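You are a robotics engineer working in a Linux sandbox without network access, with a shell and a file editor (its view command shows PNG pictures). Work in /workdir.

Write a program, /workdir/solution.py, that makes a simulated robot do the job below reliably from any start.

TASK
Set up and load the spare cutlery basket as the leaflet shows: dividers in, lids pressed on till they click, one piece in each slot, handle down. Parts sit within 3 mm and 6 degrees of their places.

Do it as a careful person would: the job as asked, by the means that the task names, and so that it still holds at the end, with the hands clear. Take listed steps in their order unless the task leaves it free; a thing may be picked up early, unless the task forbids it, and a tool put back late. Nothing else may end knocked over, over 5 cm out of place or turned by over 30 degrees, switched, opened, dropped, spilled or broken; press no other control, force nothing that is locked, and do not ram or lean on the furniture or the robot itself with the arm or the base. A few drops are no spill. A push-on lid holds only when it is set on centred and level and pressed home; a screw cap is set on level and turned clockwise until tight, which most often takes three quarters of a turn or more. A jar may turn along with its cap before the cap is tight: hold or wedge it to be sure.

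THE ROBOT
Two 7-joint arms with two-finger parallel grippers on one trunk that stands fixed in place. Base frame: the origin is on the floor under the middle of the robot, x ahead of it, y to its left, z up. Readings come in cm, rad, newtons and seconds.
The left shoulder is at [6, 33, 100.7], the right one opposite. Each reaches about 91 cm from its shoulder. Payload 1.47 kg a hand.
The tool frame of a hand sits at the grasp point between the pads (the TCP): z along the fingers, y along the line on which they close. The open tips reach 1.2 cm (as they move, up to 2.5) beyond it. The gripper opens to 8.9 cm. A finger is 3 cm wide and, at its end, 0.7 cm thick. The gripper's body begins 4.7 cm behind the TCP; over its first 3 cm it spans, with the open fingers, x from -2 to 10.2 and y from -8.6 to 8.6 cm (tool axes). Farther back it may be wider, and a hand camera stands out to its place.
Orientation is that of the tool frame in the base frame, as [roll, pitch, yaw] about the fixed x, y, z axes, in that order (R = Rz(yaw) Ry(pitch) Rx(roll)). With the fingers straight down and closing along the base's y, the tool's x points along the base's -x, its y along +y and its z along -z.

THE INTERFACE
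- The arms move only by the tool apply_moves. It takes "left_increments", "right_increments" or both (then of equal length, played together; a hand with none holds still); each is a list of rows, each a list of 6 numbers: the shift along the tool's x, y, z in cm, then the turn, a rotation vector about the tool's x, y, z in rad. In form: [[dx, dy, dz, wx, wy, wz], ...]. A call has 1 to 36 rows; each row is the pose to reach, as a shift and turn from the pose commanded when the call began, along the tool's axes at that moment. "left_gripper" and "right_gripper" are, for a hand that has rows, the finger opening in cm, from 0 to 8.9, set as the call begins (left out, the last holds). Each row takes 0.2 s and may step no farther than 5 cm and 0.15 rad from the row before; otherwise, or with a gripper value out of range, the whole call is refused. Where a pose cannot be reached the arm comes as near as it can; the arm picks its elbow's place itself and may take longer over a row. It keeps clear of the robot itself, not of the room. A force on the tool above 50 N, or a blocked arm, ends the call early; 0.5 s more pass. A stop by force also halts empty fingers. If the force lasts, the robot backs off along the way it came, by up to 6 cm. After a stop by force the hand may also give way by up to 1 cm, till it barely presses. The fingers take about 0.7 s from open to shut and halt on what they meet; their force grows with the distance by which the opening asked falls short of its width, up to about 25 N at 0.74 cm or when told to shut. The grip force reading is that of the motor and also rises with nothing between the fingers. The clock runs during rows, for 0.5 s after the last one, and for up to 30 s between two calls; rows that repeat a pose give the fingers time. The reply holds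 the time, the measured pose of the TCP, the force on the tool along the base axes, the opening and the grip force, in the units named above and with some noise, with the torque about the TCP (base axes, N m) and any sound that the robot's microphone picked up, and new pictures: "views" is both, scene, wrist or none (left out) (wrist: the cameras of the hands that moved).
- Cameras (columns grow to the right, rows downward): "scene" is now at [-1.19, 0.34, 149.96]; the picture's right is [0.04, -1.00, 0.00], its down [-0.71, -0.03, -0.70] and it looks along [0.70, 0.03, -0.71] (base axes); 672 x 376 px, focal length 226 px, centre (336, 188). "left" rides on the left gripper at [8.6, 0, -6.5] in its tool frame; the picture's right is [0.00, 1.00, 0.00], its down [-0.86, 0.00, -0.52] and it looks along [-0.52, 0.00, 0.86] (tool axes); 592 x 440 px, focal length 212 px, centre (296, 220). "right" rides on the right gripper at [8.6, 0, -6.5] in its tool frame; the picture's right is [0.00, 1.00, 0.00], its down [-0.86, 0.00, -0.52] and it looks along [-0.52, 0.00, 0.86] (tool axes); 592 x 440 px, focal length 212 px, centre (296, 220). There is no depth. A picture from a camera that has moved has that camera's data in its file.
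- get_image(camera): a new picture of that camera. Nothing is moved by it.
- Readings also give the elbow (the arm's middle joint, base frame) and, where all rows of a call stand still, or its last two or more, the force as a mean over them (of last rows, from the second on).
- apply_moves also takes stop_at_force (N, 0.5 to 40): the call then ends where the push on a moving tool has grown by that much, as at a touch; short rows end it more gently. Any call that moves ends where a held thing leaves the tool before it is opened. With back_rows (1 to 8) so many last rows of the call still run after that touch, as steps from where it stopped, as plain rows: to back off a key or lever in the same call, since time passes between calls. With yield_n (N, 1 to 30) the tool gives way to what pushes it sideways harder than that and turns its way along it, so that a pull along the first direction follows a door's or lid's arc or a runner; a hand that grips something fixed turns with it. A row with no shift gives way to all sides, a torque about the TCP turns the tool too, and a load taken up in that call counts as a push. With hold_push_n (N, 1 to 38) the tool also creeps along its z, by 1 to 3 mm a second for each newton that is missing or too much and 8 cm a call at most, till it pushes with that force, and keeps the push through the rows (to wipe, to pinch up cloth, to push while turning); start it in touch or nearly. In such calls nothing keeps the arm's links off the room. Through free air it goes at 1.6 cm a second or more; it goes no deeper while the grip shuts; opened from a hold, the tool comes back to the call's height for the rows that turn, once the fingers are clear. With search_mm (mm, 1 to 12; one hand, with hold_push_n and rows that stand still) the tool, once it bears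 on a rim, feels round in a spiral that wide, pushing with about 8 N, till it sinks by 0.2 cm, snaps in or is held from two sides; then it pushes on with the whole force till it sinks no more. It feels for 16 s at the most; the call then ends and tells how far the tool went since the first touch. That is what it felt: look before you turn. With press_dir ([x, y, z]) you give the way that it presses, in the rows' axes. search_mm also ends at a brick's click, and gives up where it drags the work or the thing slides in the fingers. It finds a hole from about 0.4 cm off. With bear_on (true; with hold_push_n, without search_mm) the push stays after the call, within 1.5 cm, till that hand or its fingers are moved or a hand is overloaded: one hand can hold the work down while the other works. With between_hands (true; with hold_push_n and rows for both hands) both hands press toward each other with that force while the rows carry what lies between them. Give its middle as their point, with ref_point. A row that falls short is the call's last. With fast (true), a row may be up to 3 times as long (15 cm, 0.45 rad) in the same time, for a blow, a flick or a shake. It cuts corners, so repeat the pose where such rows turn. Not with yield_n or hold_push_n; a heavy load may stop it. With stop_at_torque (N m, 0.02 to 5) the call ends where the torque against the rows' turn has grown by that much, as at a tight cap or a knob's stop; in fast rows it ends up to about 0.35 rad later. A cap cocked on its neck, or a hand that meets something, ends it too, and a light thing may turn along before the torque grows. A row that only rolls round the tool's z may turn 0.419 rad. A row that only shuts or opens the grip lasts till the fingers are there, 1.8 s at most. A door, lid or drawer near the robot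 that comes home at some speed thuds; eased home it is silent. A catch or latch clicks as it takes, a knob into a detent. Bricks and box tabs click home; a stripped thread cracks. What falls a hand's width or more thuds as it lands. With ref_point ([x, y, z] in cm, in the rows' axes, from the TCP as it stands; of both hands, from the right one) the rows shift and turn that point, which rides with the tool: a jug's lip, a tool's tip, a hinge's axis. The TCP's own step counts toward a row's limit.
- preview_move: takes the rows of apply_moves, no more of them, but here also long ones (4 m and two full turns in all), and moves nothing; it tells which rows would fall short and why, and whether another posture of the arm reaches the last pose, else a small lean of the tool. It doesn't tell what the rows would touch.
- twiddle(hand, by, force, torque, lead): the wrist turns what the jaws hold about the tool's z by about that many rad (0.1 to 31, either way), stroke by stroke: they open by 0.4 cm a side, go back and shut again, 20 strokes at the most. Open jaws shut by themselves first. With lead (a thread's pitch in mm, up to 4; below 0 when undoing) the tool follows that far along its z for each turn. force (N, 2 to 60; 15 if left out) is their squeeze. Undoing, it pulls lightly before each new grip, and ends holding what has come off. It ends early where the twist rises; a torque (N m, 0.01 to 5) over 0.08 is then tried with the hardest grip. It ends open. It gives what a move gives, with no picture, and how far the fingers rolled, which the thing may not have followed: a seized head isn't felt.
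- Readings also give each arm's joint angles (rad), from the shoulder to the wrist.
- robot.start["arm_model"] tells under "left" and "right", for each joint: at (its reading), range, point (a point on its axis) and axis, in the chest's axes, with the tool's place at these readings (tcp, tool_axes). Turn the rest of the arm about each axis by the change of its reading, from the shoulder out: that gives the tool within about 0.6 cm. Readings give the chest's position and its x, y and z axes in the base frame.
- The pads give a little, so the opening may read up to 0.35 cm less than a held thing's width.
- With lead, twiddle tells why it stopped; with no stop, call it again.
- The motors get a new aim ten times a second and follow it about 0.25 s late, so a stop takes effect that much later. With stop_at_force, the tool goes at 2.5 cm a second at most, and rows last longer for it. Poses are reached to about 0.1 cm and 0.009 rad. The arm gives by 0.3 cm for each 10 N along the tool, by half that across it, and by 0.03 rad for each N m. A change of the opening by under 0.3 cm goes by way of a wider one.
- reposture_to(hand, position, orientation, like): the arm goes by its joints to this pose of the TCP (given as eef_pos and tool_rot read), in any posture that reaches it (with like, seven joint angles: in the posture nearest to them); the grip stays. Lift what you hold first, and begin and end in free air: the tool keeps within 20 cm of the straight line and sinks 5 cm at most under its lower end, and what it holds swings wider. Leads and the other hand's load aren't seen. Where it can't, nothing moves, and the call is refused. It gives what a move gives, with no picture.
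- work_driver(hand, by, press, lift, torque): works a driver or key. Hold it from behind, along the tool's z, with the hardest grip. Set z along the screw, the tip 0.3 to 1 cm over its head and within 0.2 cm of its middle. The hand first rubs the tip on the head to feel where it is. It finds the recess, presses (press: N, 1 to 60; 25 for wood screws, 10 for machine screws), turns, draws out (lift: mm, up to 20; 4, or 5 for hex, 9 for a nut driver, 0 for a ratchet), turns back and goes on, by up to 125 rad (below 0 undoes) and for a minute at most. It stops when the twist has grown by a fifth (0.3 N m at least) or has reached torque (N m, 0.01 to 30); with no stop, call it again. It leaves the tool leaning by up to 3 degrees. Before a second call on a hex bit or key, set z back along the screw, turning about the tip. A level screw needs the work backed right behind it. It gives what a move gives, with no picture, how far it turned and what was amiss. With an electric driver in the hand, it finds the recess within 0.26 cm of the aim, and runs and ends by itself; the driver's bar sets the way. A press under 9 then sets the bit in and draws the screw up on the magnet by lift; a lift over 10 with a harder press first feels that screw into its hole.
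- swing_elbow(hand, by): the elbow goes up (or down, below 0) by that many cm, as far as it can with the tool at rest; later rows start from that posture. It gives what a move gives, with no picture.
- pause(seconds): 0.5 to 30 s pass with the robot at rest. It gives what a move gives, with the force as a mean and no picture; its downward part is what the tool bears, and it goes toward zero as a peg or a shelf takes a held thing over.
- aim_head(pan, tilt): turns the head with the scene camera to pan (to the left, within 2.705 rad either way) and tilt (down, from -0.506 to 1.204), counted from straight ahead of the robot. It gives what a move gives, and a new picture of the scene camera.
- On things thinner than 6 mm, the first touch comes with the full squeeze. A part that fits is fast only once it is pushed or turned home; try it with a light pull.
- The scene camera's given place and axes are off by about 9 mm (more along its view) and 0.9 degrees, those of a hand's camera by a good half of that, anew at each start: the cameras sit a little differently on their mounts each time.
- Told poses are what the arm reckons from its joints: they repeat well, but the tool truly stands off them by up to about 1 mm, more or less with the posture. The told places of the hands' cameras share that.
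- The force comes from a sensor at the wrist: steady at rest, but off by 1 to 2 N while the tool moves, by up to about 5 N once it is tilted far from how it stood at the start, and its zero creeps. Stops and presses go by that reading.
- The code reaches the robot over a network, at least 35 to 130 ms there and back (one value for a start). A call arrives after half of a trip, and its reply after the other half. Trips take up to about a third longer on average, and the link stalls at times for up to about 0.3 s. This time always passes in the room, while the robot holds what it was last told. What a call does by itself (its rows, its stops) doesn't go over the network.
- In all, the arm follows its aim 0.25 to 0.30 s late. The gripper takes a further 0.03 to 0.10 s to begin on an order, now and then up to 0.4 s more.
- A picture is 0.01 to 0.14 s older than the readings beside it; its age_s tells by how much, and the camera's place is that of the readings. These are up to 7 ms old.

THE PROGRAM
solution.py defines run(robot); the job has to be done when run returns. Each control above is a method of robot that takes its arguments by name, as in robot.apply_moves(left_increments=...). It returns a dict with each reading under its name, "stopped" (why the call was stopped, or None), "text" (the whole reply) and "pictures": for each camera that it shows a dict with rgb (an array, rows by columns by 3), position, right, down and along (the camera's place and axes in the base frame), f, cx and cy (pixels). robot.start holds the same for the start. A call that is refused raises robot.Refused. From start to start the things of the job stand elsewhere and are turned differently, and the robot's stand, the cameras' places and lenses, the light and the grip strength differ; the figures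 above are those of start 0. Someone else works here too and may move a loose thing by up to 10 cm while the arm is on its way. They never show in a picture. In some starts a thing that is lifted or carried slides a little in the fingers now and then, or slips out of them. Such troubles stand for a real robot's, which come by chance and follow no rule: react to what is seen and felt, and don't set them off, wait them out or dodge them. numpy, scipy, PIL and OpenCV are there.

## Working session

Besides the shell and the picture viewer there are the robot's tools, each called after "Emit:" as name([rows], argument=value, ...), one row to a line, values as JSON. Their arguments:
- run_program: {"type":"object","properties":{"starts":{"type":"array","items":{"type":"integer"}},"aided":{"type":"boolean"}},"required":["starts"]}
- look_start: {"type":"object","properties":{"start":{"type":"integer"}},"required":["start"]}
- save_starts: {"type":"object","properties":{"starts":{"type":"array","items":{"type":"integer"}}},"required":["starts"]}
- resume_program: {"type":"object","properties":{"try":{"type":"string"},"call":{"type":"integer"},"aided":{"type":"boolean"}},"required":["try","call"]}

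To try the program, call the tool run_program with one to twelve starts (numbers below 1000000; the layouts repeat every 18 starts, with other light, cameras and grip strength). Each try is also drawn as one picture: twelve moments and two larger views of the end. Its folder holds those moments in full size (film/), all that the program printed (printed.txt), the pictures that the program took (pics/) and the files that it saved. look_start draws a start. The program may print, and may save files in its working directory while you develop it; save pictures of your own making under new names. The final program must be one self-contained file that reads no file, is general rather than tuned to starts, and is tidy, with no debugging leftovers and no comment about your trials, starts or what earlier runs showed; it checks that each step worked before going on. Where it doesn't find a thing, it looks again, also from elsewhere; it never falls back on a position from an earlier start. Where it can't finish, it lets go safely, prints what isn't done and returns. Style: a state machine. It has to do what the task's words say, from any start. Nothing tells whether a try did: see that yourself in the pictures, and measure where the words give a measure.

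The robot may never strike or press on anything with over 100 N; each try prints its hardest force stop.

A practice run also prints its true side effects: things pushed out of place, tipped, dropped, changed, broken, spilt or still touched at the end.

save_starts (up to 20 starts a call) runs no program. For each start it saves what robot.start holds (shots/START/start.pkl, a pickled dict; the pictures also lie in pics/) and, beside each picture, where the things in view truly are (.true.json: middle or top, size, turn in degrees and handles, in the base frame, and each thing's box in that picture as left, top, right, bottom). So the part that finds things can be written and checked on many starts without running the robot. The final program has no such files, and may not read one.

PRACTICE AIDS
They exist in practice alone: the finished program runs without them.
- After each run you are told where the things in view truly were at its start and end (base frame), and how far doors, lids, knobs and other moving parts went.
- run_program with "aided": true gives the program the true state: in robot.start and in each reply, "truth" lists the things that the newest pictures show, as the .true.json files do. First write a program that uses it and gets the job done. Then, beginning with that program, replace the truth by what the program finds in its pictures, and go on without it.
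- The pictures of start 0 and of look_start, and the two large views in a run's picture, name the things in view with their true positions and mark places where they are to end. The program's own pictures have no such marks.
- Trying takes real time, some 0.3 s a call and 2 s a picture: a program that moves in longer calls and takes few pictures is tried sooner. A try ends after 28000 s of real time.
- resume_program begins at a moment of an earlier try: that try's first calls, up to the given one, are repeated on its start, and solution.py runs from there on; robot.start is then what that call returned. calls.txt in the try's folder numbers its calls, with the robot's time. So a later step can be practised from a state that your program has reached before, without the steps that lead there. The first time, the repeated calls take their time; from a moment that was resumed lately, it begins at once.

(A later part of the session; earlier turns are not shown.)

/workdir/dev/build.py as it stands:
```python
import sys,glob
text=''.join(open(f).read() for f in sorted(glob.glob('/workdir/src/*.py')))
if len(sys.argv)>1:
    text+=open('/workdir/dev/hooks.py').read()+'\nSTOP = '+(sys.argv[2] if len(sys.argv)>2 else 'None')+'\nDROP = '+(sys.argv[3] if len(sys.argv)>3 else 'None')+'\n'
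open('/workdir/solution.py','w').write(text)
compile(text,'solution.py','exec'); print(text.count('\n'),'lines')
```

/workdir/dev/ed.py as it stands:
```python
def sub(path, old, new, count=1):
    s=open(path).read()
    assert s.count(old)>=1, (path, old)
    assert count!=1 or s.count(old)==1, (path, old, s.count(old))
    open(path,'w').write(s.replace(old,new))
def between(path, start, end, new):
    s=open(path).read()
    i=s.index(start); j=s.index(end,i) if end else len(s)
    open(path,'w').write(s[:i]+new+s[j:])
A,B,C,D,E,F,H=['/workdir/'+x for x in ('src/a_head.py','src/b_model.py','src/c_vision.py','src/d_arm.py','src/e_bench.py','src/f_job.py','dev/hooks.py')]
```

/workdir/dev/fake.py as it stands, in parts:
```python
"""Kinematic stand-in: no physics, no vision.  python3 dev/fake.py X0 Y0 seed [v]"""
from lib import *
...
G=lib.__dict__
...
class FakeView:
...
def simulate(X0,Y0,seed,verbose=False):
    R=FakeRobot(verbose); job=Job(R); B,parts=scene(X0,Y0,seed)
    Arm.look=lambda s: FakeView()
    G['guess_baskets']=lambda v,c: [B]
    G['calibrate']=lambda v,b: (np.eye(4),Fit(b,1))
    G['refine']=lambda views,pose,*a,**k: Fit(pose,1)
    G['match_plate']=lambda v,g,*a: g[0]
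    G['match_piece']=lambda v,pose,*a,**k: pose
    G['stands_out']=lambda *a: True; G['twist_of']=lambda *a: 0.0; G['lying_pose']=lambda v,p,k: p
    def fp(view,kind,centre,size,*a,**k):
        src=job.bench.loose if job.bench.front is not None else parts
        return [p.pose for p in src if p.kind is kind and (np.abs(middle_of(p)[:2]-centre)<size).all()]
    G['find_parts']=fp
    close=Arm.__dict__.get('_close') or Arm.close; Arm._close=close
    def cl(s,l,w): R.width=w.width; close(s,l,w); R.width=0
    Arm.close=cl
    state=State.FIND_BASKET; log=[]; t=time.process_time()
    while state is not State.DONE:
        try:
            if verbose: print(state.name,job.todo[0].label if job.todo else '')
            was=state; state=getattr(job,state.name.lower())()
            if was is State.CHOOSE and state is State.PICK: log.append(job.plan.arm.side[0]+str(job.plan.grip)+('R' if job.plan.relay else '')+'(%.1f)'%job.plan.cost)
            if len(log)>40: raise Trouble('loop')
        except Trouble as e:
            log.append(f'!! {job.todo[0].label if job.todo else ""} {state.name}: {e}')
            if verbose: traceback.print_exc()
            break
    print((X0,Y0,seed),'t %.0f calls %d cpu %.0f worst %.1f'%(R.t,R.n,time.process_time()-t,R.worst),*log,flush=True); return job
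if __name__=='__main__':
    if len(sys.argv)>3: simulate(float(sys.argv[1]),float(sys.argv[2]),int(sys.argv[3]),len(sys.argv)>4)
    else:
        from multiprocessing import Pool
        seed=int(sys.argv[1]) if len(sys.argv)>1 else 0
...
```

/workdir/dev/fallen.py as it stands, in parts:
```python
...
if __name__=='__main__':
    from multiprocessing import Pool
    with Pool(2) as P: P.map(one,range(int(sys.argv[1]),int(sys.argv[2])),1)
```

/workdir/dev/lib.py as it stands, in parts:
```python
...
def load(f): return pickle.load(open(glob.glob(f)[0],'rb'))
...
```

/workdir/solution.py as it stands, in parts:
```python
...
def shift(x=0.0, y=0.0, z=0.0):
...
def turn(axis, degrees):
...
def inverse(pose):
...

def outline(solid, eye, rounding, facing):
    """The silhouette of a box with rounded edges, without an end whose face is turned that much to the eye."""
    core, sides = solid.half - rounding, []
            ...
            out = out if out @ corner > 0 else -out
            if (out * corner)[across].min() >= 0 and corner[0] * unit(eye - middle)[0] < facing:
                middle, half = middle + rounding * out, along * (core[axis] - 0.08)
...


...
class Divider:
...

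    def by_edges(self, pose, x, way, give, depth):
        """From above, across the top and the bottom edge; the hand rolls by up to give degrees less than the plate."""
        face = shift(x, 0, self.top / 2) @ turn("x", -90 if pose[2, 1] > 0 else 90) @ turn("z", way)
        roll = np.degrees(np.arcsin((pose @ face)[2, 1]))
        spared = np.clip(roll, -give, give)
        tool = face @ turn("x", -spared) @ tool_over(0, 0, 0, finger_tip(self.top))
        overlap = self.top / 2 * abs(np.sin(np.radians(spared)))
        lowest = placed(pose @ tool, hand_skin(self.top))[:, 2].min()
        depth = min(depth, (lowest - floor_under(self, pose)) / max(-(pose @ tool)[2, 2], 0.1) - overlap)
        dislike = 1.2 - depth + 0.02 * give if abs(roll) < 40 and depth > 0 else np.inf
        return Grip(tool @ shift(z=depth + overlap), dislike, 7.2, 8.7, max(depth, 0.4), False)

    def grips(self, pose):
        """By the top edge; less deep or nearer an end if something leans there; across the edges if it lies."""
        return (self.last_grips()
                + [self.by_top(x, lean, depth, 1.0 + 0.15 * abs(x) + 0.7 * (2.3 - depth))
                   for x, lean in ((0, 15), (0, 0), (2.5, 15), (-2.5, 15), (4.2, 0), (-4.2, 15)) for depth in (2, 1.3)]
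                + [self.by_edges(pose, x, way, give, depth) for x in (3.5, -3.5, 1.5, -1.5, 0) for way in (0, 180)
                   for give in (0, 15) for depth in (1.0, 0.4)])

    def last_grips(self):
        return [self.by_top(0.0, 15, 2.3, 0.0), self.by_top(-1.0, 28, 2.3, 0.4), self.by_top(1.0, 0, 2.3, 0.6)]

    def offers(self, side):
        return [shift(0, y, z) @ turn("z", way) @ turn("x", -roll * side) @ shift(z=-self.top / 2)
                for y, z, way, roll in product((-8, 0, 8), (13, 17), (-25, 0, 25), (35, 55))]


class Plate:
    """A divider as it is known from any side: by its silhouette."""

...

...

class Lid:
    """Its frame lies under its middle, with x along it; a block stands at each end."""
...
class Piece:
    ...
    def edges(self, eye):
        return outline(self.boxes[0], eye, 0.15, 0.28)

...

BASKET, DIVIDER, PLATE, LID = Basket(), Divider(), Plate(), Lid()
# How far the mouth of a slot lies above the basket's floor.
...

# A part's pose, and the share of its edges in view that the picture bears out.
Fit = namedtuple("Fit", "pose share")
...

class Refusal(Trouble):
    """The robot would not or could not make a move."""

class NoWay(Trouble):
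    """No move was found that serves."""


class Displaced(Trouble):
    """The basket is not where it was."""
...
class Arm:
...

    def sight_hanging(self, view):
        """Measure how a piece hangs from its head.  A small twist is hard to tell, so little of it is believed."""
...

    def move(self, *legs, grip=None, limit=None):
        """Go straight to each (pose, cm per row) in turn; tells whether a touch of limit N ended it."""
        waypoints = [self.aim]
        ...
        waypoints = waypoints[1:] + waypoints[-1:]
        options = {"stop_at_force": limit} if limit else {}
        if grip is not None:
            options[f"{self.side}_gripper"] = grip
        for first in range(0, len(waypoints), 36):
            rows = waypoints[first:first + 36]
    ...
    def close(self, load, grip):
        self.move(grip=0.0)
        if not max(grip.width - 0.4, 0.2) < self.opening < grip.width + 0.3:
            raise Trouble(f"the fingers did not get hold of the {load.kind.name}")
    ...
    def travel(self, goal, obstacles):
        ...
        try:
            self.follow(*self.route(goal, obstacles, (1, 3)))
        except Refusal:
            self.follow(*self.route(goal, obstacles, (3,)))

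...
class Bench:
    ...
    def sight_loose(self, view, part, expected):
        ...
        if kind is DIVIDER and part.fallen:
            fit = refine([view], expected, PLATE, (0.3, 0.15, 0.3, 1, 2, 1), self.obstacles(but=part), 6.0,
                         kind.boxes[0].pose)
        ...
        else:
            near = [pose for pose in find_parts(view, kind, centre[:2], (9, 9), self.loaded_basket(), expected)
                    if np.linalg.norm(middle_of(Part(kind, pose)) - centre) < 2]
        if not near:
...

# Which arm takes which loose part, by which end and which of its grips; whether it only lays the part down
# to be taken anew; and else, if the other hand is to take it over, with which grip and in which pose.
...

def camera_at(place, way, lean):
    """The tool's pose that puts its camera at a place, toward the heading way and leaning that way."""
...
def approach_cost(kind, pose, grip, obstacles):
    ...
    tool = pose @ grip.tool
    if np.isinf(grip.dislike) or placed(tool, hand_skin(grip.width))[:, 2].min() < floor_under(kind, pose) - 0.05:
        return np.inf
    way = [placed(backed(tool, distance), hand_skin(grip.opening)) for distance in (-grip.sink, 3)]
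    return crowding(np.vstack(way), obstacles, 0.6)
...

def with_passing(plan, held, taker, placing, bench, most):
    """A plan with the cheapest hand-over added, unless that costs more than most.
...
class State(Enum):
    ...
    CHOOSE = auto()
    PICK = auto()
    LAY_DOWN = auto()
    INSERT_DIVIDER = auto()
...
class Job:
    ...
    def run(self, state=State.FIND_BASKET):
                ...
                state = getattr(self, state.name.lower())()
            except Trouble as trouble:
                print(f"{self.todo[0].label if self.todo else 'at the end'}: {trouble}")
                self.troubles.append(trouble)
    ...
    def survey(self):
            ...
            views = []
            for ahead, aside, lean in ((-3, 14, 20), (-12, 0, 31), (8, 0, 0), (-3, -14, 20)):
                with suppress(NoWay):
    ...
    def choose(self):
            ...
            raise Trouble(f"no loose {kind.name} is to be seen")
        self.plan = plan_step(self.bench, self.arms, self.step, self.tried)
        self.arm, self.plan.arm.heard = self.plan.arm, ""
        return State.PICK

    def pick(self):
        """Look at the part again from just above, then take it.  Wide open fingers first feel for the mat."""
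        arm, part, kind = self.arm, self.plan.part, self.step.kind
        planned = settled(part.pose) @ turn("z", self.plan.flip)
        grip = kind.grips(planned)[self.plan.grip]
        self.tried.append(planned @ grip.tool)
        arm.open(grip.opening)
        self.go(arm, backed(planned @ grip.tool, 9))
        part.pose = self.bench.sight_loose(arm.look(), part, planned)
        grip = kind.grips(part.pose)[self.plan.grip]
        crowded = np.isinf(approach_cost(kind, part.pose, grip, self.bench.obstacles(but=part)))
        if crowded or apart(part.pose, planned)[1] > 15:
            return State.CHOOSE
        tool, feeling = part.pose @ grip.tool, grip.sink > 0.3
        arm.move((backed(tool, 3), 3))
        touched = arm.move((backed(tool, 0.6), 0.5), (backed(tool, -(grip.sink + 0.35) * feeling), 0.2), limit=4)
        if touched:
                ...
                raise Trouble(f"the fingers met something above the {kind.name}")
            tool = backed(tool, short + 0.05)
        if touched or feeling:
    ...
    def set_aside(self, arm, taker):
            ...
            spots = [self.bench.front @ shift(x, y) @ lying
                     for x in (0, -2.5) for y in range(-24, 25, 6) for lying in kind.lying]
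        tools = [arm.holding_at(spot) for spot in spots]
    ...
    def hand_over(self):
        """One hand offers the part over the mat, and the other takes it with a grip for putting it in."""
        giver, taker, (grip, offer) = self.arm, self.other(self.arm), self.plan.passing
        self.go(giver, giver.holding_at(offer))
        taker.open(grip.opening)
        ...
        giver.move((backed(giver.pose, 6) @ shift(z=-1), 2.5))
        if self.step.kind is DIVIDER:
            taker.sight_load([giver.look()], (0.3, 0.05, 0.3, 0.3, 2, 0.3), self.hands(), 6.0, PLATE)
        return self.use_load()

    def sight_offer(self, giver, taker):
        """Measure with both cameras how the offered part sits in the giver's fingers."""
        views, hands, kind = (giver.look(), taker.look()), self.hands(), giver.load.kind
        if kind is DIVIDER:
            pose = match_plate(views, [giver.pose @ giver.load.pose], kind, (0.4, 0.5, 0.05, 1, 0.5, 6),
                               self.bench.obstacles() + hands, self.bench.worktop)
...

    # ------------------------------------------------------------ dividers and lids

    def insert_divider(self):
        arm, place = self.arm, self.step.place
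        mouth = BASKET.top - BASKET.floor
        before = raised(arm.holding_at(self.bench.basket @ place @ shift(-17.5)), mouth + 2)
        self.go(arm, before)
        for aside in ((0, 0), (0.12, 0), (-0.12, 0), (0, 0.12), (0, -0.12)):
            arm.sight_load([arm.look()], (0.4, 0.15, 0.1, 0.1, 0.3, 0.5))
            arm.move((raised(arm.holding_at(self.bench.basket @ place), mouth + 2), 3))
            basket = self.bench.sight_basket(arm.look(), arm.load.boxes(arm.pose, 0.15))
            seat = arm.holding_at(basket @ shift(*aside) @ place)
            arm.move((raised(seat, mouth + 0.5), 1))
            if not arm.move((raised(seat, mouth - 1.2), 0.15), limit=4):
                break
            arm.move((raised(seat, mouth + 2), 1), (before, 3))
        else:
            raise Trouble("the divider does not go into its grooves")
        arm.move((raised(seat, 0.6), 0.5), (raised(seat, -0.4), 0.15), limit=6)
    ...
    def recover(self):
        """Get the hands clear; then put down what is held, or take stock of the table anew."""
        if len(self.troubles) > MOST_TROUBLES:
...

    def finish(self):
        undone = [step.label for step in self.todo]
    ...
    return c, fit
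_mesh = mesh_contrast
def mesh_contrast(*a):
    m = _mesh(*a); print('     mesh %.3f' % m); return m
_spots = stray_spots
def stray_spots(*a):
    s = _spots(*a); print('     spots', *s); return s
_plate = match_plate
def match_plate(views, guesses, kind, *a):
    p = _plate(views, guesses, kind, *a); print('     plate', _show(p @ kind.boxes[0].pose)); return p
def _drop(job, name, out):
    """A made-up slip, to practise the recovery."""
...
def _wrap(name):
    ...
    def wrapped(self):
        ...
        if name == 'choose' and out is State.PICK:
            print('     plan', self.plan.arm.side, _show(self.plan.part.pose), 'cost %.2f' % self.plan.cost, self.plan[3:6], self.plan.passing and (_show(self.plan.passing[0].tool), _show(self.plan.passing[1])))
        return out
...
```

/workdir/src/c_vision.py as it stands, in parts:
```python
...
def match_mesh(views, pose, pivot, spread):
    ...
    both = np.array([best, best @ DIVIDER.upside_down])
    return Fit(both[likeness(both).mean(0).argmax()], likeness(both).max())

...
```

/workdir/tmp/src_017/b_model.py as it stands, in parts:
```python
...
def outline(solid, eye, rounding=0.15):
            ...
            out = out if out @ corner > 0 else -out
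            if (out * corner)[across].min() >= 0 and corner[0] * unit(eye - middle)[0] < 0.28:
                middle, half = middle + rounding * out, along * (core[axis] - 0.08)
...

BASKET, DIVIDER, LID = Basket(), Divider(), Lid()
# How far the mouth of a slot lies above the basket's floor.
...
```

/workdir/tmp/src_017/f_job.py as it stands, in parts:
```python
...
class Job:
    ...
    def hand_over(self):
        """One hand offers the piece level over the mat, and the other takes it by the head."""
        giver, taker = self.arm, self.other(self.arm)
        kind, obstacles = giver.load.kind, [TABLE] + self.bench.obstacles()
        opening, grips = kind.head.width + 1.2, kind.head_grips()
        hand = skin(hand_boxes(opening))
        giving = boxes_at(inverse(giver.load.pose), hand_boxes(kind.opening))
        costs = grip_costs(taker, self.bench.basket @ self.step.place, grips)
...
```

View /workdir/tmp/a.png

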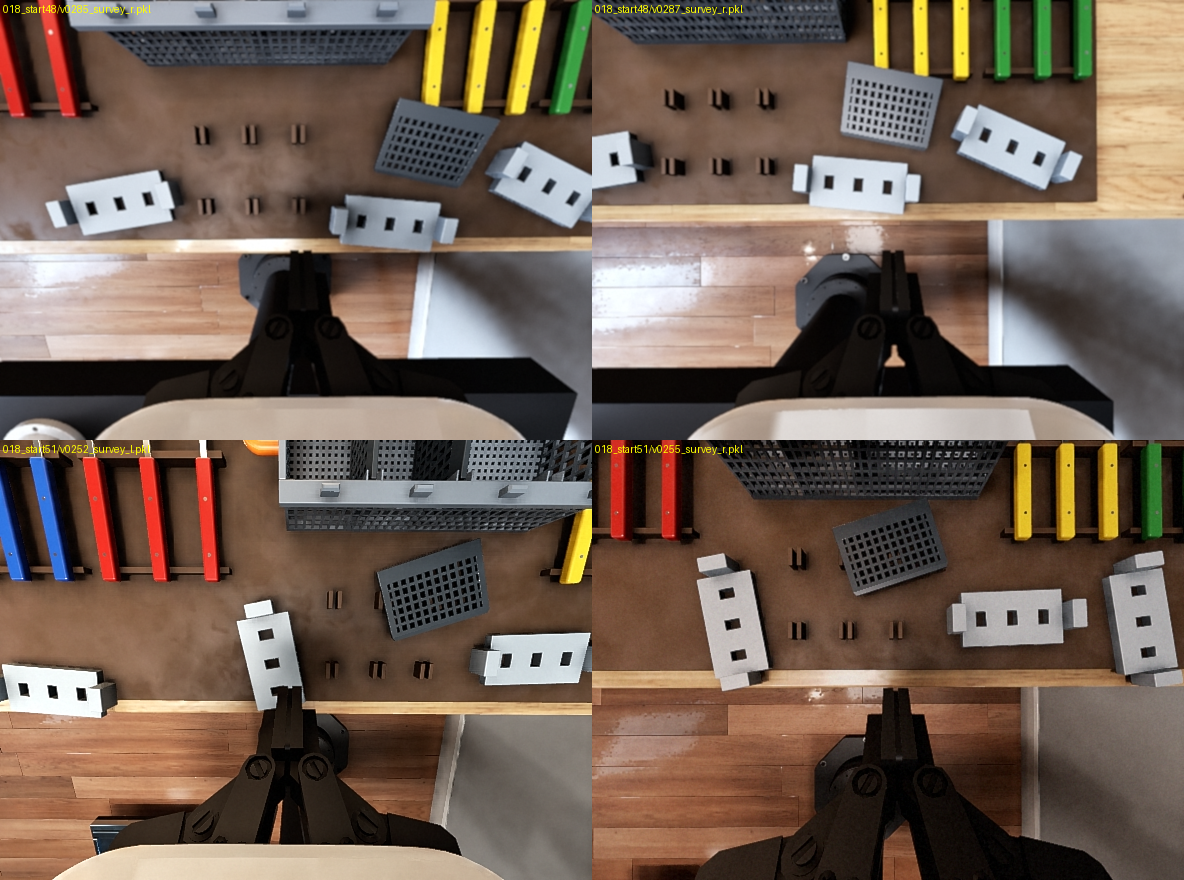

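```bash
cd /workdir && cat > tmp/e4.py <<'EOF'
import sys; sys.path.insert(0,'dev')
from ed import *
# ---- model
between(B,'    def by_edges(self','    def last_grips(self):\n        return [self.by_top(0.0','''    def by_edges(self, pose, x, way, give, depth):
        """From above, across the top and the bottom edge; the hand rolls by up to give degrees less than the plate."""
        face = shift(x, 0, self.top / 2) @ turn("x", -90 if pose[2, 1] > 0 else 90) @ turn("z", way)
        roll = np.degrees(np.arcsin(np.clip((pose @ face)[2, 1], -1, 1)))
        spared = np.clip(roll, -give, give)
        tool = face @ turn("x", -spared) @ tool_over(0, 0, 0, finger_tip(self.top))
        overlap = self.top / 2 * abs(np.sin(np.radians(spared)))
        lowest = placed(pose @ tool, hand_skin(self.top))[:, 2].min()
        depth = min(depth, (lowest - floor_under(self, pose)) / max(-(pose @ tool)[2, 2], 0.1) - overlap)
        dislike = 1.2 - depth + 0.01 * give if abs(roll) < 40 and depth > 0 else np.inf
        return Grip(tool @ shift(z=depth + overlap), dislike, 7.15, 8.7, max(depth, 0.4), False)

    def grips(self, pose):
        """By the upper edge; less deep or nearer an end if something leans there; across the edges if it lies."""
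        pinches = self.last_grips() + [self.by_top(x, lean, depth, 1.0 + 0.15 * abs(x) + 0.7 * (2.3 - depth))
                                       for x, lean in ((0, 15), (0, 0), (2.5, 15), (-2.5, 15), (4.2, 0), (-4.2, 15))
                                       for depth in (2, 1.3)]
        if pose[2, 2] < 0:
            pinches = [grip._replace(tool=shift(z=self.top) @ turn("x", 180) @ grip.tool, last=False)
                       for grip in pinches]
        return pinches + [self.by_edges(pose, *choice)
                          for choice in product((3.5, -3.5, 4.3, -4.3), (0, 180), (0, 25), (1.0, 0.4))]

''')
sub(B,'(-25, 0, 25), (35, 55))]','(-25, 0, 25), (35, 55, 90))]')
between(B,'class Plate:','class Lid:','')
sub(B,'BASKET, DIVIDER, PLATE, LID = Basket(), Divider(), Plate(), Lid()','BASKET, DIVIDER, LID = Basket(), Divider(), Lid()')
sub(B,'''def outline(solid, eye, rounding, facing):
    """The silhouette of a box with rounded edges, without an end whose face is turned that much to the eye."""''','''def outline(solid, eye, rounding):
    """The silhouette of a box with rounded edges, without an end whose face is turned to the eye."""''')
sub(B,'unit(eye - middle)[0] < facing:','unit(eye - middle)[0] < 0.28:')
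sub(B,'outline(self.boxes[0], eye, 0.15, 0.28)','outline(self.boxes[0], eye, 0.15)')
# ---- vision
sub(C,'''    return Fit(both[likeness(both).mean(0).argmax()], likeness(both).max())''','''    return Fit(both[np.argmax(likeness(both).mean(0) + (0.02, 0))], likeness(both).max())''')
between(C,'''    if kind is DIVIDER:
        pose, share = match_mesh(views, middle''',None,'''    pose = middle @ inverse(plate.pose)
    if kind is DIVIDER:
        pose, share = match_mesh(views, pose, middle, (0.4, 0.3, 0.4, 4, 3, 4))
    else:
        pose, share = refine(views, pose, kind, (0.5, 0.5, 0.5, 5, 5, 5), known, 6.0, plate.pose)
    return pose if share > (PLAIN_MESH if kind is DIVIDER else 0.6) else None


''')
sub(C,'''# A part's pose, and the share''','''# The least likeness at which a divider's holes count as seen.
PLAIN_MESH = 0.36

# A part's pose, and the share''')
# ---- arm
between(D,'class Refusal(Trouble):','class Displaced','''class NoWay(Trouble):
    """No move was found that serves, or the robot would not make it."""


''')
sub(D,'Refusal(','NoWay(',2)
sub(D,'''        try:
            self.follow(*self.route(goal, obstacles, (1, 3)))
        except Refusal:''','''        route = self.route(goal, obstacles, (1, 3))
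        try:
            self.follow(*route)
        except NoWay:''')
sub(D,'''    def sight_hanging(self''','''    def match_divider(self, view, spread):
        """Find how a divider sits in the fingers, if the picture shows its face; spread is along the tool's axes."""
        fit = match_mesh([view], self.pose @ self.load.pose, self.pose @ shift(z=1.5), spread)
        if fit.share > PLAIN_MESH:
            self.load.pose = inverse(self.pose) @ fit.pose

    def sight_hanging(self''')
sub(D,'''    def move(self, *legs, grip=None, limit=None):
        """Go straight to each (pose, cm per row) in turn; tells whether a touch of limit N ended it."""''','''    def move(self, *legs, grip=None, limit=None, push=None):
        """Go straight to each (pose, cm per row), bearing down by push N; tells whether a touch of limit N ended it."""''')
sub(D,'''        options = {"stop_at_force": limit} if limit else {}
        if grip is not None:
            options[f"{self.side}_gripper"] = grip
''','''        options = {"stop_at_force": limit, "hold_push_n": push, f"{self.side}_gripper": grip}
        options = {name: value for name, value in options.items() if value is not None}
''')
sub(D,'''        if not max(grip.width - 0.4, 0.2) < self.opening < grip.width + 0.3:''','''        if self.opening < 0.2 or abs(self.opening - grip.width) > 0.33 + 0.04 * grip.width:''')
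# ---- bench
between(E,'''            fit = refine([view], expected, PLATE''','''        else:
            near = [pose for pose in find_parts''','''            fit = match_mesh([view], expected, expected @ kind.boxes[0].pose, (0.3, 0.1, 0.3, 1.5, 2, 1.5))
            near = [fit.pose if fit.share > PLAIN_MESH else expected]
''')
between(E,'# Which arm takes which loose part','def camera_at','''# Which arm takes which loose part, by which end and which of its grips; and whether it only lays the part
# down to be taken anew.
Plan = namedtuple("Plan", "cost arm part flip grip relay", defaults=(None, None, 0, 0, False))
# The grip with which the other hand takes a part over, and the pose in which it is offered.
Passing = namedtuple("Passing", "cost grip offer", defaults=(None, None))


''')
sub(E,'''    if np.isinf(grip.dislike) or placed(tool, hand_skin(grip.width))[:, 2].min() < floor_under(kind, pose) - 0.05:
        return np.inf
''','''    if np.isinf(grip.dislike) or tool[2, 2] > -0.6:
        return np.inf
    if placed(tool, hand_skin(grip.width))[:, 2].min() < floor_under(kind, pose) - 0.05:
        return np.inf
''')
between(E,'def with_passing(',None,'''def plan_passing(bench, giver, held, taker, step, most=np.inf):
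    """The cheapest way to hand over a part held with some grip and put it in, unless that costs more than most."""
    grips, giving = step.kind.last_grips(), boxes_at(held.tool, hand_boxes(held.opening))
    costs = (grip_costs(taker, bench.basket @ step.place, grips)
             + [crowding(placed(grip.tool, hand_skin(grip.opening)), giving, 1.5) for grip in grips])
    cost, grip = costs.min(), grips[costs.argmin()]
    if cost + 0.5 >= most:
        return Passing(np.inf)
    offers = [bench.front @ offer for offer in step.kind.offers(taker.sign)]
    points, obstacles = skin(giving + boxes_at(grip.tool, hand_boxes(grip.opening)), 1.5), [TABLE] + bench.obstacles()
    costs = (reach_costs(giver, [offer @ held.tool for offer in offers], 5)
             + reach_costs(taker, [offer @ grip.tool for offer in offers], 8)
             + [crowding(placed(offer, points), obstacles, 2.5) for offer in offers])
    return Passing(cost + costs.min(), grip, offers[costs.argmin()])


def plan_step(bench, arms, step, tried):
    """The cheapest plan for a step.  Parts are preferred in their order, and a fallen one before the rest."""
    kind, place, best = step.kind, bench.basket @ step.place, Plan(np.inf)
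    relaying = min(grip_costs(arm, place, kind.last_grips()).min() for arm in arms) + (3 if kind is LID else 5)
    for index, part in enumerate(part for part in bench.loose if part.kind is kind):
        rank = index + 3 * (not part.fallen)
        for plan, grip in ways_to_take(bench, arms, part, tried) if best.cost > rank + 4 else []:
            cost, taker = plan.cost + rank, arms[plan.arm is arms[0]]
            if cost >= best.cost:
                break
            if grip.last:
                placing = grip_costs(plan.arm, place, [grip])[0]
            else:
                placing = plan_passing(bench, plan.arm, grip, taker, step, min(best.cost - cost, relaying)).cost
            plan = plan._replace(cost=cost + min(placing, relaying), relay=relaying < placing)
            best = min(best, plan, key=lambda one: one.cost)
    return best


def plan_drag(bench, arms, part):
    """How to pull a part to where there is room to grip it: the arm, the tool's pose on it, and the shift."""
    kind, middle, obstacles = part.kind, middle_of(part), bench.obstacles(but=part)
    points = skin(part.boxes(shift(z=0.3)), 0.5)

    def pull_cost(pull):
        x, y, _ = placed(inverse(bench.worktop.pose) @ pull, middle)
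        room = clearance(np.vstack([points + share * pull[:3, 3] for share in (0.5, 1)]), obstacles)
        if room < 0 or not within(x, y, *bench.worktop.half[:2] - 4):
            return np.inf
        pose = pull @ part.pose
        gripping = min(approach_cost(kind, pose, grip, obstacles) + grip.dislike for grip in kind.grips(pose))
        return min(gripping, 10) - min(room, 2) + 0.2 * np.linalg.norm(pull[:3, 3])

    pulls = [shift(*placed(turn("z", way), (length, 0, 0))) for length in (2.5, 5) for way in range(0, 360, 30)]
    pull = cheapest(pulls, [pull_cost(pull) for pull in pulls], f"take a {kind.name}")
    options = [(arm, shift(*middle) @ turn("z", way) @ tool_over(0, kind.boxes[0].half.min() + corner_drop(lean), lean))
               for arm in arms for way in (0, 45, -45, 90, -90) for lean in (0, 15)]
    costs = [reach_costs(arm, [tool, pull @ tool], 8).max()
             + crowding(np.vstack([placed(one, hand_skin(0.0)) for one in (tool, pull @ tool)]), obstacles, 1.0)
             for arm, tool in options]
    return *cheapest(options, costs, f"reach a {kind.name}"), pull


''')
# ---- job
sub(F,'''    PICK = auto()
''','''    DRAG = auto()
    PICK = auto()
''')
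sub(F,'            except Trouble as trouble:\n                print(f"{self.todo[0]','            except (Trouble, ValueError) as trouble:\n                print(f"{self.todo[0]')
sub(F,'((-3, 14, 20), (-12, 0, 31), (8, 0, 0), (-3, -14, 20))','((0, 14, 20), (-7, 0, 20), (8, 0, 0), (0, -14, 20))')
sub(F,'''        self.plan = plan_step(self.bench, self.arms, self.step, self.tried)
        self.arm, self.plan.arm.heard = self.plan.arm, ""
        return State.PICK
''','''        plan = plan_step(self.bench, self.arms, self.step, self.tried)
        if np.isinf(plan.cost):
            return State.DRAG
        self.plan, self.arm, plan.arm.heard = plan, plan.arm, ""
        return State.PICK

    def drag(self):
        """With shut finger tips on its face, pull a part that no grip can reach to where there is more room."""
        part = max((part for part in self.bench.loose if part.kind is self.step.kind), key=lambda part: part.fallen)
        arm, tool, pull = plan_drag(self.bench, self.arms, part)
        self.plan, self.arm = Plan(0, arm, part), arm
        self.tried.append(tool)
        arm.open(0.0)
        self.go(arm, raised(tool, 8))
        arm.move((raised(tool, 3), 2.5))
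        if arm.move((raised(tool, 1), 0.4), (raised(tool, -0.6), 0.2), limit=3):
            arm.move((pull @ arm.pose, 0.4), push=4)
        arm.move((raised(arm.pose, 8), 3))
        return State.SEARCH
''')
sub(F,'''            tool = backed(tool, short + 0.05)''','''            tool = backed(tool, short - 0.6 * grip.sink + 0.05)''')
sub(F,'for x in (0, -2.5) for y in range(-24, 25, 6) for lying in kind.lying]','for x in (0, -2.5, 4) for y in range(-48, 49, 6) for lying in kind.lying]')
sub(F,'''        giver, taker, (grip, offer) = self.arm, self.other(self.arm), self.plan.passing
''','''        giver, taker = self.arm, self.other(self.arm)
        cost, grip, offer = plan_passing(self.bench, giver, giver.grip, taker, self.step)
        if np.isinf(cost):
            raise NoWay("there is no way to hand the part over")
''')
sub(F,'''        if self.step.kind is DIVIDER:
            taker.sight_load([giver.look()], (0.3, 0.05, 0.3, 0.3, 2, 0.3), self.hands(), 6.0, PLATE)
''','')
between(F,'''        """Measure with both cameras how the offered''','''    # ------------------------------------------------------------ dividers and lids''','''        """Measure how the offered part sits in the giver's fingers."""
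        if giver.load.kind is DIVIDER:
            giver.match_divider(giver.look(), (0.4, 0.05, 0.5, 5, 12, 1))
        else:
            views, hands = (giver.look(), taker.look()), self.hands()
            giver.match_load(views, (1.5, 0.6, 24), hands)
            giver.sight_load(views[:1], (0.15, 0.2, 0.1, 0.5, 0.5, 0.7), hands, 6.0)
            giver.sight_load(views[1:], (0.15, 0.2, 0.1, 0.3, 1.5, 0.3), hands, 10.0, giver.load.kind.head)

''')
between(F,'''    def insert_divider(self):''','''            basket = self.bench.sight_basket(arm.look(), arm.load.boxes(arm.pose, 0.15))
            seat = arm.holding_at(basket @ shift(*aside) @ place)
            arm.move((raised(seat, mouth + 0.5), 1))''','''    def insert_divider(self):
        """Hold the divider over its grooves, where the other hand sees how it sits, and feel it in."""
        arm, watcher, place = self.arm, self.other(self.arm), self.step.place
        mouth = BASKET.top - BASKET.floor
        above = raised(self.bench.basket @ place, mouth + 4)
        self.go(arm, arm.holding_at(above))
        tools = [above @ turn("z", way * watcher.sign) @ camera_at((-17, 0, 13), 0, lean)
                 for way in (-90, -70, -55) for lean in (60, 72)]
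        self.go(watcher, cheapest(tools, watcher.linkage.strains(np.array(tools)), "see the divider's face"))
        for aside in ((0, 0), (0.12, 0), (-0.12, 0), (0, 0.12), (0, -0.12)):
            arm.match_divider(watcher.look(), (1, 0, 1, 0, 7, 0))
            if (arm.pose @ arm.load.pose)[2, 2] < 0:
                arm.grip = arm.grip._replace(tool=inverse(arm.load.pose), last=False)
                return State.HAND_OVER
            arm.move((raised(arm.holding_at(self.bench.basket @ place), mouth + 2), 2))
''')
sub(F,'arm.move((raised(seat, mouth + 2), 1), (before, 3))','arm.move((raised(seat, mouth + 4), 1))')
between(F,'''        """Get the hands clear; then put''','''    def finish(self):''','''        """Get the hands clear; then try anew from elsewhere, put down what is held, or take stock of the table."""
        if len(self.troubles) > MOST_TROUBLES:
            return State.FINISH
        self.clear_hands()
        *earlier, trouble = self.troubles
        if not (self.arm and self.arm.load) or isinstance(trouble, Displaced):
            return State.FIND_BASKET
        if isinstance(trouble, NoWay) and not any(isinstance(one, NoWay) for one in earlier):
            self.park(self.arm)
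            return self.use_load()
        return State.LAY_DOWN

''')
# ---- hooks
between(H,'_mesh = mesh_contrast','_spots = stray_spots','''_mesh = match_mesh
def match_mesh(views, pose, pivot, spread):
    fit = _mesh(views, pose, pivot, spread); d = step_between(pivot, fit.pose @ inverse(pose) @ pivot); mid = placed(fit.pose, (0, 0, 3.65))
    near = [t for t in DEV['truth'] if 'divider' in t['name'] and np.linalg.norm(t['centre'] - mid) < 3]
    print('     mesh share %.2f' % fit.share, 'moved', d[:3], np.degrees(d[3:]), 'mid', mid, _show(fit.pose)[3:], *[('truth - fit', t['centre'] - mid, t['tilt']) for t in near]); return fit
_drag = plan_drag
def plan_drag(*a):
    r = _drag(*a); print('     drag', r[0].side, _show(r[1]), r[2][:3, 3]); return r
''')
between(H,'_plate = match_plate','def _drop(','')
sub(H,", self.plan[3:6], self.plan.passing and (_show(self.plan.passing[0].tool), _show(self.plan.passing[1])))",", self.plan[3:6])")
EOF
python3 tmp/e4.py && python3 dev/build.py && grep -n "Refusal\|PLATE\|match_plate\|passing" src/*.py; awk 'length>120{print FILENAME": "FNR": "length}' solution.py
```

```text
1935 lines
src/e_bench.py:164:def plan_passing(bench, giver, held, taker, step, most=np.inf):
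src/e_bench.py:193:                placing = plan_passing(bench, plan.arm, grip, taker, step, min(best.cost - cost, relaying)).cost
src/f_job.py:299:        cost, grip, offer = plan_passing(self.bench, giver, giver.grip, taker, self.step)
```

```bash
cd /workdir && cat > tmp/e5.py <<'EOF'
import sys; sys.path.insert(0,'dev')
from ed import *
sub(D,'''        if fit.share > PLAIN_MESH:
            self.load.pose = inverse(self.pose) @ fit.pose
''','''        if fit.share > PLAIN_MESH:
            before, self.load.pose = self.load.pose, inverse(self.pose) @ fit.pose
            if apart(before, self.load.pose)[1] > 90:
                self.grip = self.grip._replace(tool=inverse(self.load.pose), last=False)
                raise NoWay("the divider is the other way up")
''')
sub(F,'''            if (arm.pose @ arm.load.pose)[2, 2] < 0:
                arm.grip = arm.grip._replace(tool=inverse(arm.load.pose), last=False)
                return State.HAND_OVER
''','')
between(F,'''        """Get the hands clear; then try anew''','''    def finish(self):''','''        """Get the hands clear and take stock anew.  A load is put down, or by turns taken on by another way."""
        if len(self.troubles) > MOST_TROUBLES:
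            return State.FINISH
        self.clear_hands()
        if not (self.arm and self.arm.load) or isinstance(self.troubles[-1], Displaced):
            return State.FIND_BASKET
        blocked = [isinstance(trouble, NoWay) for trouble in self.troubles]
        if blocked[-1] and sum(blocked) % 2:
            self.park(self.arm)
            return self.use_load()
        return State.LAY_DOWN

''')
sub('dev/fake.py',"G['match_plate']=lambda v,g,*a: g[0]","G['match_mesh']=lambda v,p,*a: Fit(p,1)")
between('dev/fallen.py',"    Arm.look=lambda","if __name__",'''    Arm.look=lambda s: FakeView()
    G['refine']=lambda views,pose,*a,**k: Fit(pose,1)
    flip=[seed%5==4]
    def mm(v,p,piv,spread):
        if flip[0] and spread[0]==1: flip[0]=False; return Fit(p@DIVIDER.upside_down,1)
        return Fit(p,1)
    G['match_mesh']=mm
    G['find_parts']=lambda v,k,c,s,sc,e=None: [e]
    pp=G.setdefault('_pp',plan_passing); pd=G.setdefault('_pd',plan_drag)
    def pp2(*a):
        r=pp(*a)
        if len(a)==5: log.append(f"pass {r.cost:.1f} {show(r.offer)-(X0,Y0,0,0,0,0) if r.offer is not None else ''}")
        return r
    def pd2(bench,arms,part):
        r=pd(bench,arms,part); log.append(f"drag {r[0].side} {np.round(r[2][:2,3],1)}"); part.pose=r[2]@part.pose; return r
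    G['plan_passing']=pp2; G['plan_drag']=pd2; Job.search=lambda s: State.CHOOSE
    close=Arm.__dict__.get('_close') or Arm.close; Arm._close=close
    def cl(s,l,w): R.width=w.width; close(s,l,w); R.width=0
    Arm.close=cl
    state=State.CHOOSE; log=[]; t=time.process_time()
    while state not in (State.DONE,State.FINISH):
        try:
            was=state; state=getattr(job,state.name.lower())()
            if was is State.CHOOSE and state is State.PICK:
                p=job.plan; log.append(f"{p.arm.side[0]}{p.grip}{'R' if p.relay else ''}({p.cost:.1f})")
        except Trouble as e:
            log.append(f'!! {state.name}: {e}'); job.troubles.append(e); state=State.RECOVER
            if not (job.arm and job.arm.load): break
    print(seed,(X0,Y0),np.round(show(pose@shift(z=3.65))-(X0,Y0,0,0,0,0),0),'cpu %.0f worst %.1f'%(time.process_time()-t,R.worst),*log,'OK' if not job.todo else 'FAIL',flush=True)
''')
EOF
python3 tmp/e5.py && python3 dev/build.py && cd dev && export OMP_NUM_THREADS=1 && time python3 fallen.py 0 30
```

```text
1935 lines
0 (63, -5.5) [ 2.  1. 77. 75.  0. 20.] cpu 10 worst 0.1 l32(4.1) pass 0.6 [-1.26 -5.29 89.71 55.    0.   25.  ] OK
2 (58, -0.5) [-2. -5. 78. 65.  0. -5.] cpu 12 worst 0.1 l17(3.8) pass 0.5 [  1.26   2.71  85.71  55.    -0.   -25.  ] OK
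3 (53, -0.5) [-1.  4. 76. 90.  0. -6.] cpu 10 worst 0.0 l31(0.9) pass 0.1 [  1.26  10.71  85.71  55.    -0.   -25.  ] OK
1 (63, 4.5) [  2.   1.  76. -90.   0. -41.] cpu 35 worst 0.2 drag left [-2.5  0. ] l35(0.9) pass 0.7 [-1.26 -5.29 89.71 55.    0.   25.  ] OK
5 (48, -10.5) [  1.  -5.  78.  65.   0. -20.] cpu 11 worst 0.4 r34(2.0) pass 0.9 [  1.26  -2.71  89.71 -55.    -0.    25.  ] OK
4 (48, 4.5) [ 0. -3. 76. 90.  0. 11.] cpu 15 worst 0.2 l31(0.3) pass 0.1 [  1.26  10.71  85.71  55.    -0.   -25.  ] !! INSERT_DIVIDER: the divider is the other way up !! RECOVER: the part slipped out of the fingers FAIL
7 (43, -5.5) [  2.   7.  76. -90.   0.   1.] cpu 10 worst 0.1 r35(0.5) pass 0.2 [  1.26 -10.71  85.71 -55.    -0.    25.  ] OK
6 (48, -15.5) [-2. -7. 77. 82.  0.  6.] cpu 12 worst 0.1 l23(0.9) pass 0.7 [-1.26 -5.29 89.71 55.    0.   25.  ] OK
8 (63, -5.5) [ -1.   2.  78. -65.   0.   9.] cpu 21 worst 0.0 r17R(5.9) !! LAY_DOWN: there is no way to lay the divider down !! RECOVER: the part slipped out of the fingers FAIL
9 (63, 4.5) [  3. -11.  78.  65.   0.   6.] cpu 24 worst 1.9 r35(2.9) pass 2.1 [ -1.26   5.29  89.71 -55.     0.   -25.  ] !! INSERT_DIVIDER: the divider is the other way up !! RECOVER: the part slipped out of the fingers FAIL
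10 (58, -0.5) [  2.  -8.  78.  65.   0. -11.] cpu 13 worst 0.4 r35(1.3) pass 1.1 [  1.26 -10.71  85.71 -55.    -0.    25.  ] OK
11 (53, -0.5) [ -1.  11.  77. -82.   0.   9.] cpu 11 worst 0.0 r16(2.0) pass 0.5 [  1.26 -10.71  85.71 -55.    -0.    25.  ] OK
12 (48, 4.5) [  1.  -9.  78. -65.   0.  -0.] cpu 8 worst 0.1 r31(0.4) pass 0.1 [  0.88  -1.9   88.81 -35.     0.    25.  ] OK
13 (48, -10.5) [ -2.  10.  77. -75.   0.  27.] cpu 12 worst 0.3 r32(2.5) pass 0.7 [  1.26  -2.71  85.71 -55.    -0.    25.  ] OK
14 (48, -15.5) [-2.  4. 77. 82.  0. 40.] cpu 9 worst 0.1 l31(0.3) pass 0.1 [-1.26 -5.29 89.71 55.    0.   25.  ] !! INSERT_DIVIDER: the divider is the other way up !! RECOVER: the part slipped out of the fingers FAIL
16 (63, -5.5) [  1.  -2.  78. -65.   0.  15.] cpu 12 worst 0.0 r23R(5.6) !! LAY_DOWN: there is no way to lay the divider down !! RECOVER: the part slipped out of the fingers FAIL
15 (43, -5.5) [ -0. -11.  76.  75.   0.  12.] cpu 19 worst 0.2 drag left [-2.5  0. ] r35(1.4) pass 0.2 [  1.26 -10.71  85.71 -55.    -0.    25.  ] OK
17 (63, 4.5) [ 1.  3. 77. 75.  0.  9.] cpu 7 worst 0.2 l31(0.7) pass 0.5 [ 0.   10.09 88.81 35.    0.    0.  ] OK
18 (58, -0.5) [ -1. -10.  76.  90.   0. -17.] cpu 13 worst 1.5 r32(7.9) pass 4.6 [  0.88  -9.9   88.81 -35.     0.    25.  ] !! INSERT_DIVIDER: the right arm found no free way !! RECOVER: the part slipped out of the fingers FAIL
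20 (48, 4.5) [ 0.  3. 76. 90.  0. -4.] cpu 12 worst 0.0 l31(0.3) pass 0.1 [  1.26  10.71  85.71  55.    -0.   -25.  ] OK
19 (53, -0.5) [  1.  -5.  76. -90.   0.   9.] cpu 35 worst 0.2 drag left [0.  2.5] l35(0.4) pass 0.2 [  0.88   9.9   88.81  35.     0.   -25.  ] !! INSERT_DIVIDER: the divider is the other way up !! RECOVER: the part slipped out of the fingers FAIL
21 (48, -10.5) [ 1. 12. 77. 75.  0.  9.] cpu 11 worst 0.2 r22(3.7) pass 0.9 [  0.88  -9.9   88.81 -35.     0.    25.  ] OK
23 (43, -5.5) [-1.  5. 77. 75.  0. 14.] cpu 16 worst 0.1 r35(0.4) pass 0.2 [  1.26 -10.71  85.71 -55.    -0.    25.  ] OK
22 (48, -15.5) [ -2.  -1.  77. -82.   0.   7.] cpu 44 worst 0.2 drag left [-1.2  2.2] l27(0.9) pass 0.7 [-0.88 -6.1  84.81 35.    0.   25.  ] OK
25 (63, 4.5) [-1.  1. 78. 65.  0. -8.] cpu 13 worst 0.4 l33(4.4) pass 0.9 [  0.88   9.9   88.81  35.     0.   -25.  ] !! INSERT_DIVIDER: the left arm found no free way !! RECOVER: the part slipped out of the fingers FAIL
24 (63, -5.5) [ 0.  5. 76. 90.  0.  7.] cpu 62 worst 1.2 drag right [2.5 0. ] l39(4.9) pass 3.8 [  0.88   9.9   88.81  35.     0.   -25.  ] !! INSERT_DIVIDER: the divider is the other way up !! RECOVER: the part slipped out of the fingers FAIL
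26 (58, -0.5) [ -2.   5.  77.  82.   0. -45.] cpu 22 worst 0.4 r35(1.4) pass 1.1 [  1.26 -10.71  85.71 -55.    -0.    25.  ] OK
28 (48, 4.5) [ 2.  8. 76. 75.  0. 15.] cpu 14 worst 0.3 r35(1.4) pass 0.2 [ -1.54   4.69  87.8  -90.     0.   -25.  ] OK
29 (48, -10.5) [  3.  -4.  76. -90.   0.   9.] cpu 10 worst 0.1 l19(3.5) pass 0.6 [-1.26 -5.29 89.71 55.    0.   25.  ] !! INSERT_DIVIDER: the divider is the other way up !! RECOVER: the part slipped out of the fingers FAIL
27 (53, -0.5) [-1. -5. 76. 90.  0. -3.] cpu 45 worst 0.2 drag left [1.3 2.2] l31(0.3) pass 0.1 [  1.26  10.71  85.71  55.    -0.   -25.  ] OK
real	4m50.189s
user	9m13.565s
sys	0m0.932s
```

```bash
cd /workdir && cat > tmp/e6.py <<'EOF'
import sys; sys.path.insert(0,'dev')
from ed import *
sub('dev/fallen.py',"def cl(s,l,w): R.width=w.width; close(s,l,w); R.width=0","def cl(s,l,w): R.width=w.width; close(s,l,w); R.width=0\n    Arm._bo=Arm.__dict__.get('_bo') or Arm.back_off\n    def bo(s): R.width=s.opening if s.load else 0; Arm._bo(s); R.width=0\n    Arm.back_off=bo")
sub('dev/fallen.py',"            log.append(f'!! {state.name}: {e}'); job","            if len(sys.argv)==2: traceback.print_exc(); print([(a.side,show(a.pose),np.round(a.reading('joint angles'),1)) for a in job.arms])\n            log.append(f'!! {state.name}: {e}'); job")
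sub('dev/fallen.py',"    from multiprocessing import Pool\n","    from multiprocessing import Pool\n    if len(sys.argv)==2: one(int(sys.argv[1])); sys.exit()\n")
EOF
python3 tmp/e6.py; cd dev; export OMP_NUM_THREADS=1; (python3 fallen.py 18 2>&1 | cut -c1-400 > ../tmp/o1.txt) & (python3 fallen.py 25 2>&1 | cut -c1-400 > ../tmp/o2.txt); wait; cat ../tmp/o1.txt ../tmp/o2.txt | grep -v "^    [~^]"
```

```text
Traceback (most recent call last):
  File "/workdir/dev/fallen.py", line 42, in one
    was=state; state=getattr(job,state.name.lower())()
                     ~~~~~~~~~~~~~~~~~~~~~~~~~~~~~~~^^
  File "/workdir/src/f_job.py", line 340, in insert_divider
    self.go(arm, arm.holding_at(above))
  File "/workdir/src/f_job.py", line 67, in go
    self.park(other)
  File "/workdir/src/f_job.py", line 74, in park
    arm.travel(camera_at((40, 40 * arm.sign, MAT_Z + 39), -40 * arm.sign, 15),
  File "/workdir/src/d_arm.py", line 265, in travel
    route = self.route(goal, obstacles, (1, 3))
  File "/workdir/src/d_arm.py", line 303, in route
    raise NoWay(f"the {self.side} arm found no free way")
lib.NoWay: the right arm found no free way
[('left', array([ 55.2 ,  -7.58,  94.68, 141.58, -22.62,  41.96]), array([ 0.8,  0.3, -0.1,  2. , -1. ,  0.2,  2.2])), ('right', array([63.16, -9.38, 93.89, 55.  ,  0.  , 25.  ]), array([ 1.2,  1.5, -0.9,  1.1, -1. ,  1.8,  0.6]))]
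18 (58, -0.5) [ -1. -10.  76.  90.   0. -17.] cpu 20 worst 1.5 r32(7.9) pass 4.6 [  0.88  -9.9   88.81 -35.     0.    25.  ] !! INSERT_DIVIDER: the right arm found no free way OK
Traceback (most recent call last):
  File "/workdir/dev/fallen.py", line 42, in one
    was=state; state=getattr(job,state.name.lower())()
                     ~~~~~~~~~~~~~~~~~~~~~~~~~~~~~~~^^
  File "/workdir/src/f_job.py", line 340, in insert_divider
    self.go(arm, arm.holding_at(above))
  File "/workdir/src/f_job.py", line 67, in go
    self.park(other)
  File "/workdir/src/f_job.py", line 74, in park
    arm.travel(camera_at((40, 40 * arm.sign, MAT_Z + 39), -40 * arm.sign, 15),
  File "/workdir/src/d_arm.py", line 265, in travel
    route = self.route(goal, obstacles, (1, 3))
  File "/workdir/src/d_arm.py", line 303, in route
    raise NoWay(f"the {self.side} arm found no free way")
lib.NoWay: the left arm found no free way
[('left', array([ 69.3 ,  15.84,  92.8 , -80.  ,   0.  , -25.  ]), array([ 1. ,  1.2, -0.6,  1.1, -1. ,  1.6,  0.6])), ('right', array([  60.2 ,   11.58,   94.68, -141.58,  -22.62,  -41.96]), array([ 0.9,  0.5, -0.2,  1.8, -0.7,  0.2,  1.9]))]
25 (63, 4.5) [-1.  1. 78. 65.  0. -8.] cpu 19 worst 0.4 l33(4.4) pass 0.9 [  0.88   9.9   88.81  35.     0.   -25.  ] !! INSERT_DIVIDER: the left arm found no free way OK
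```

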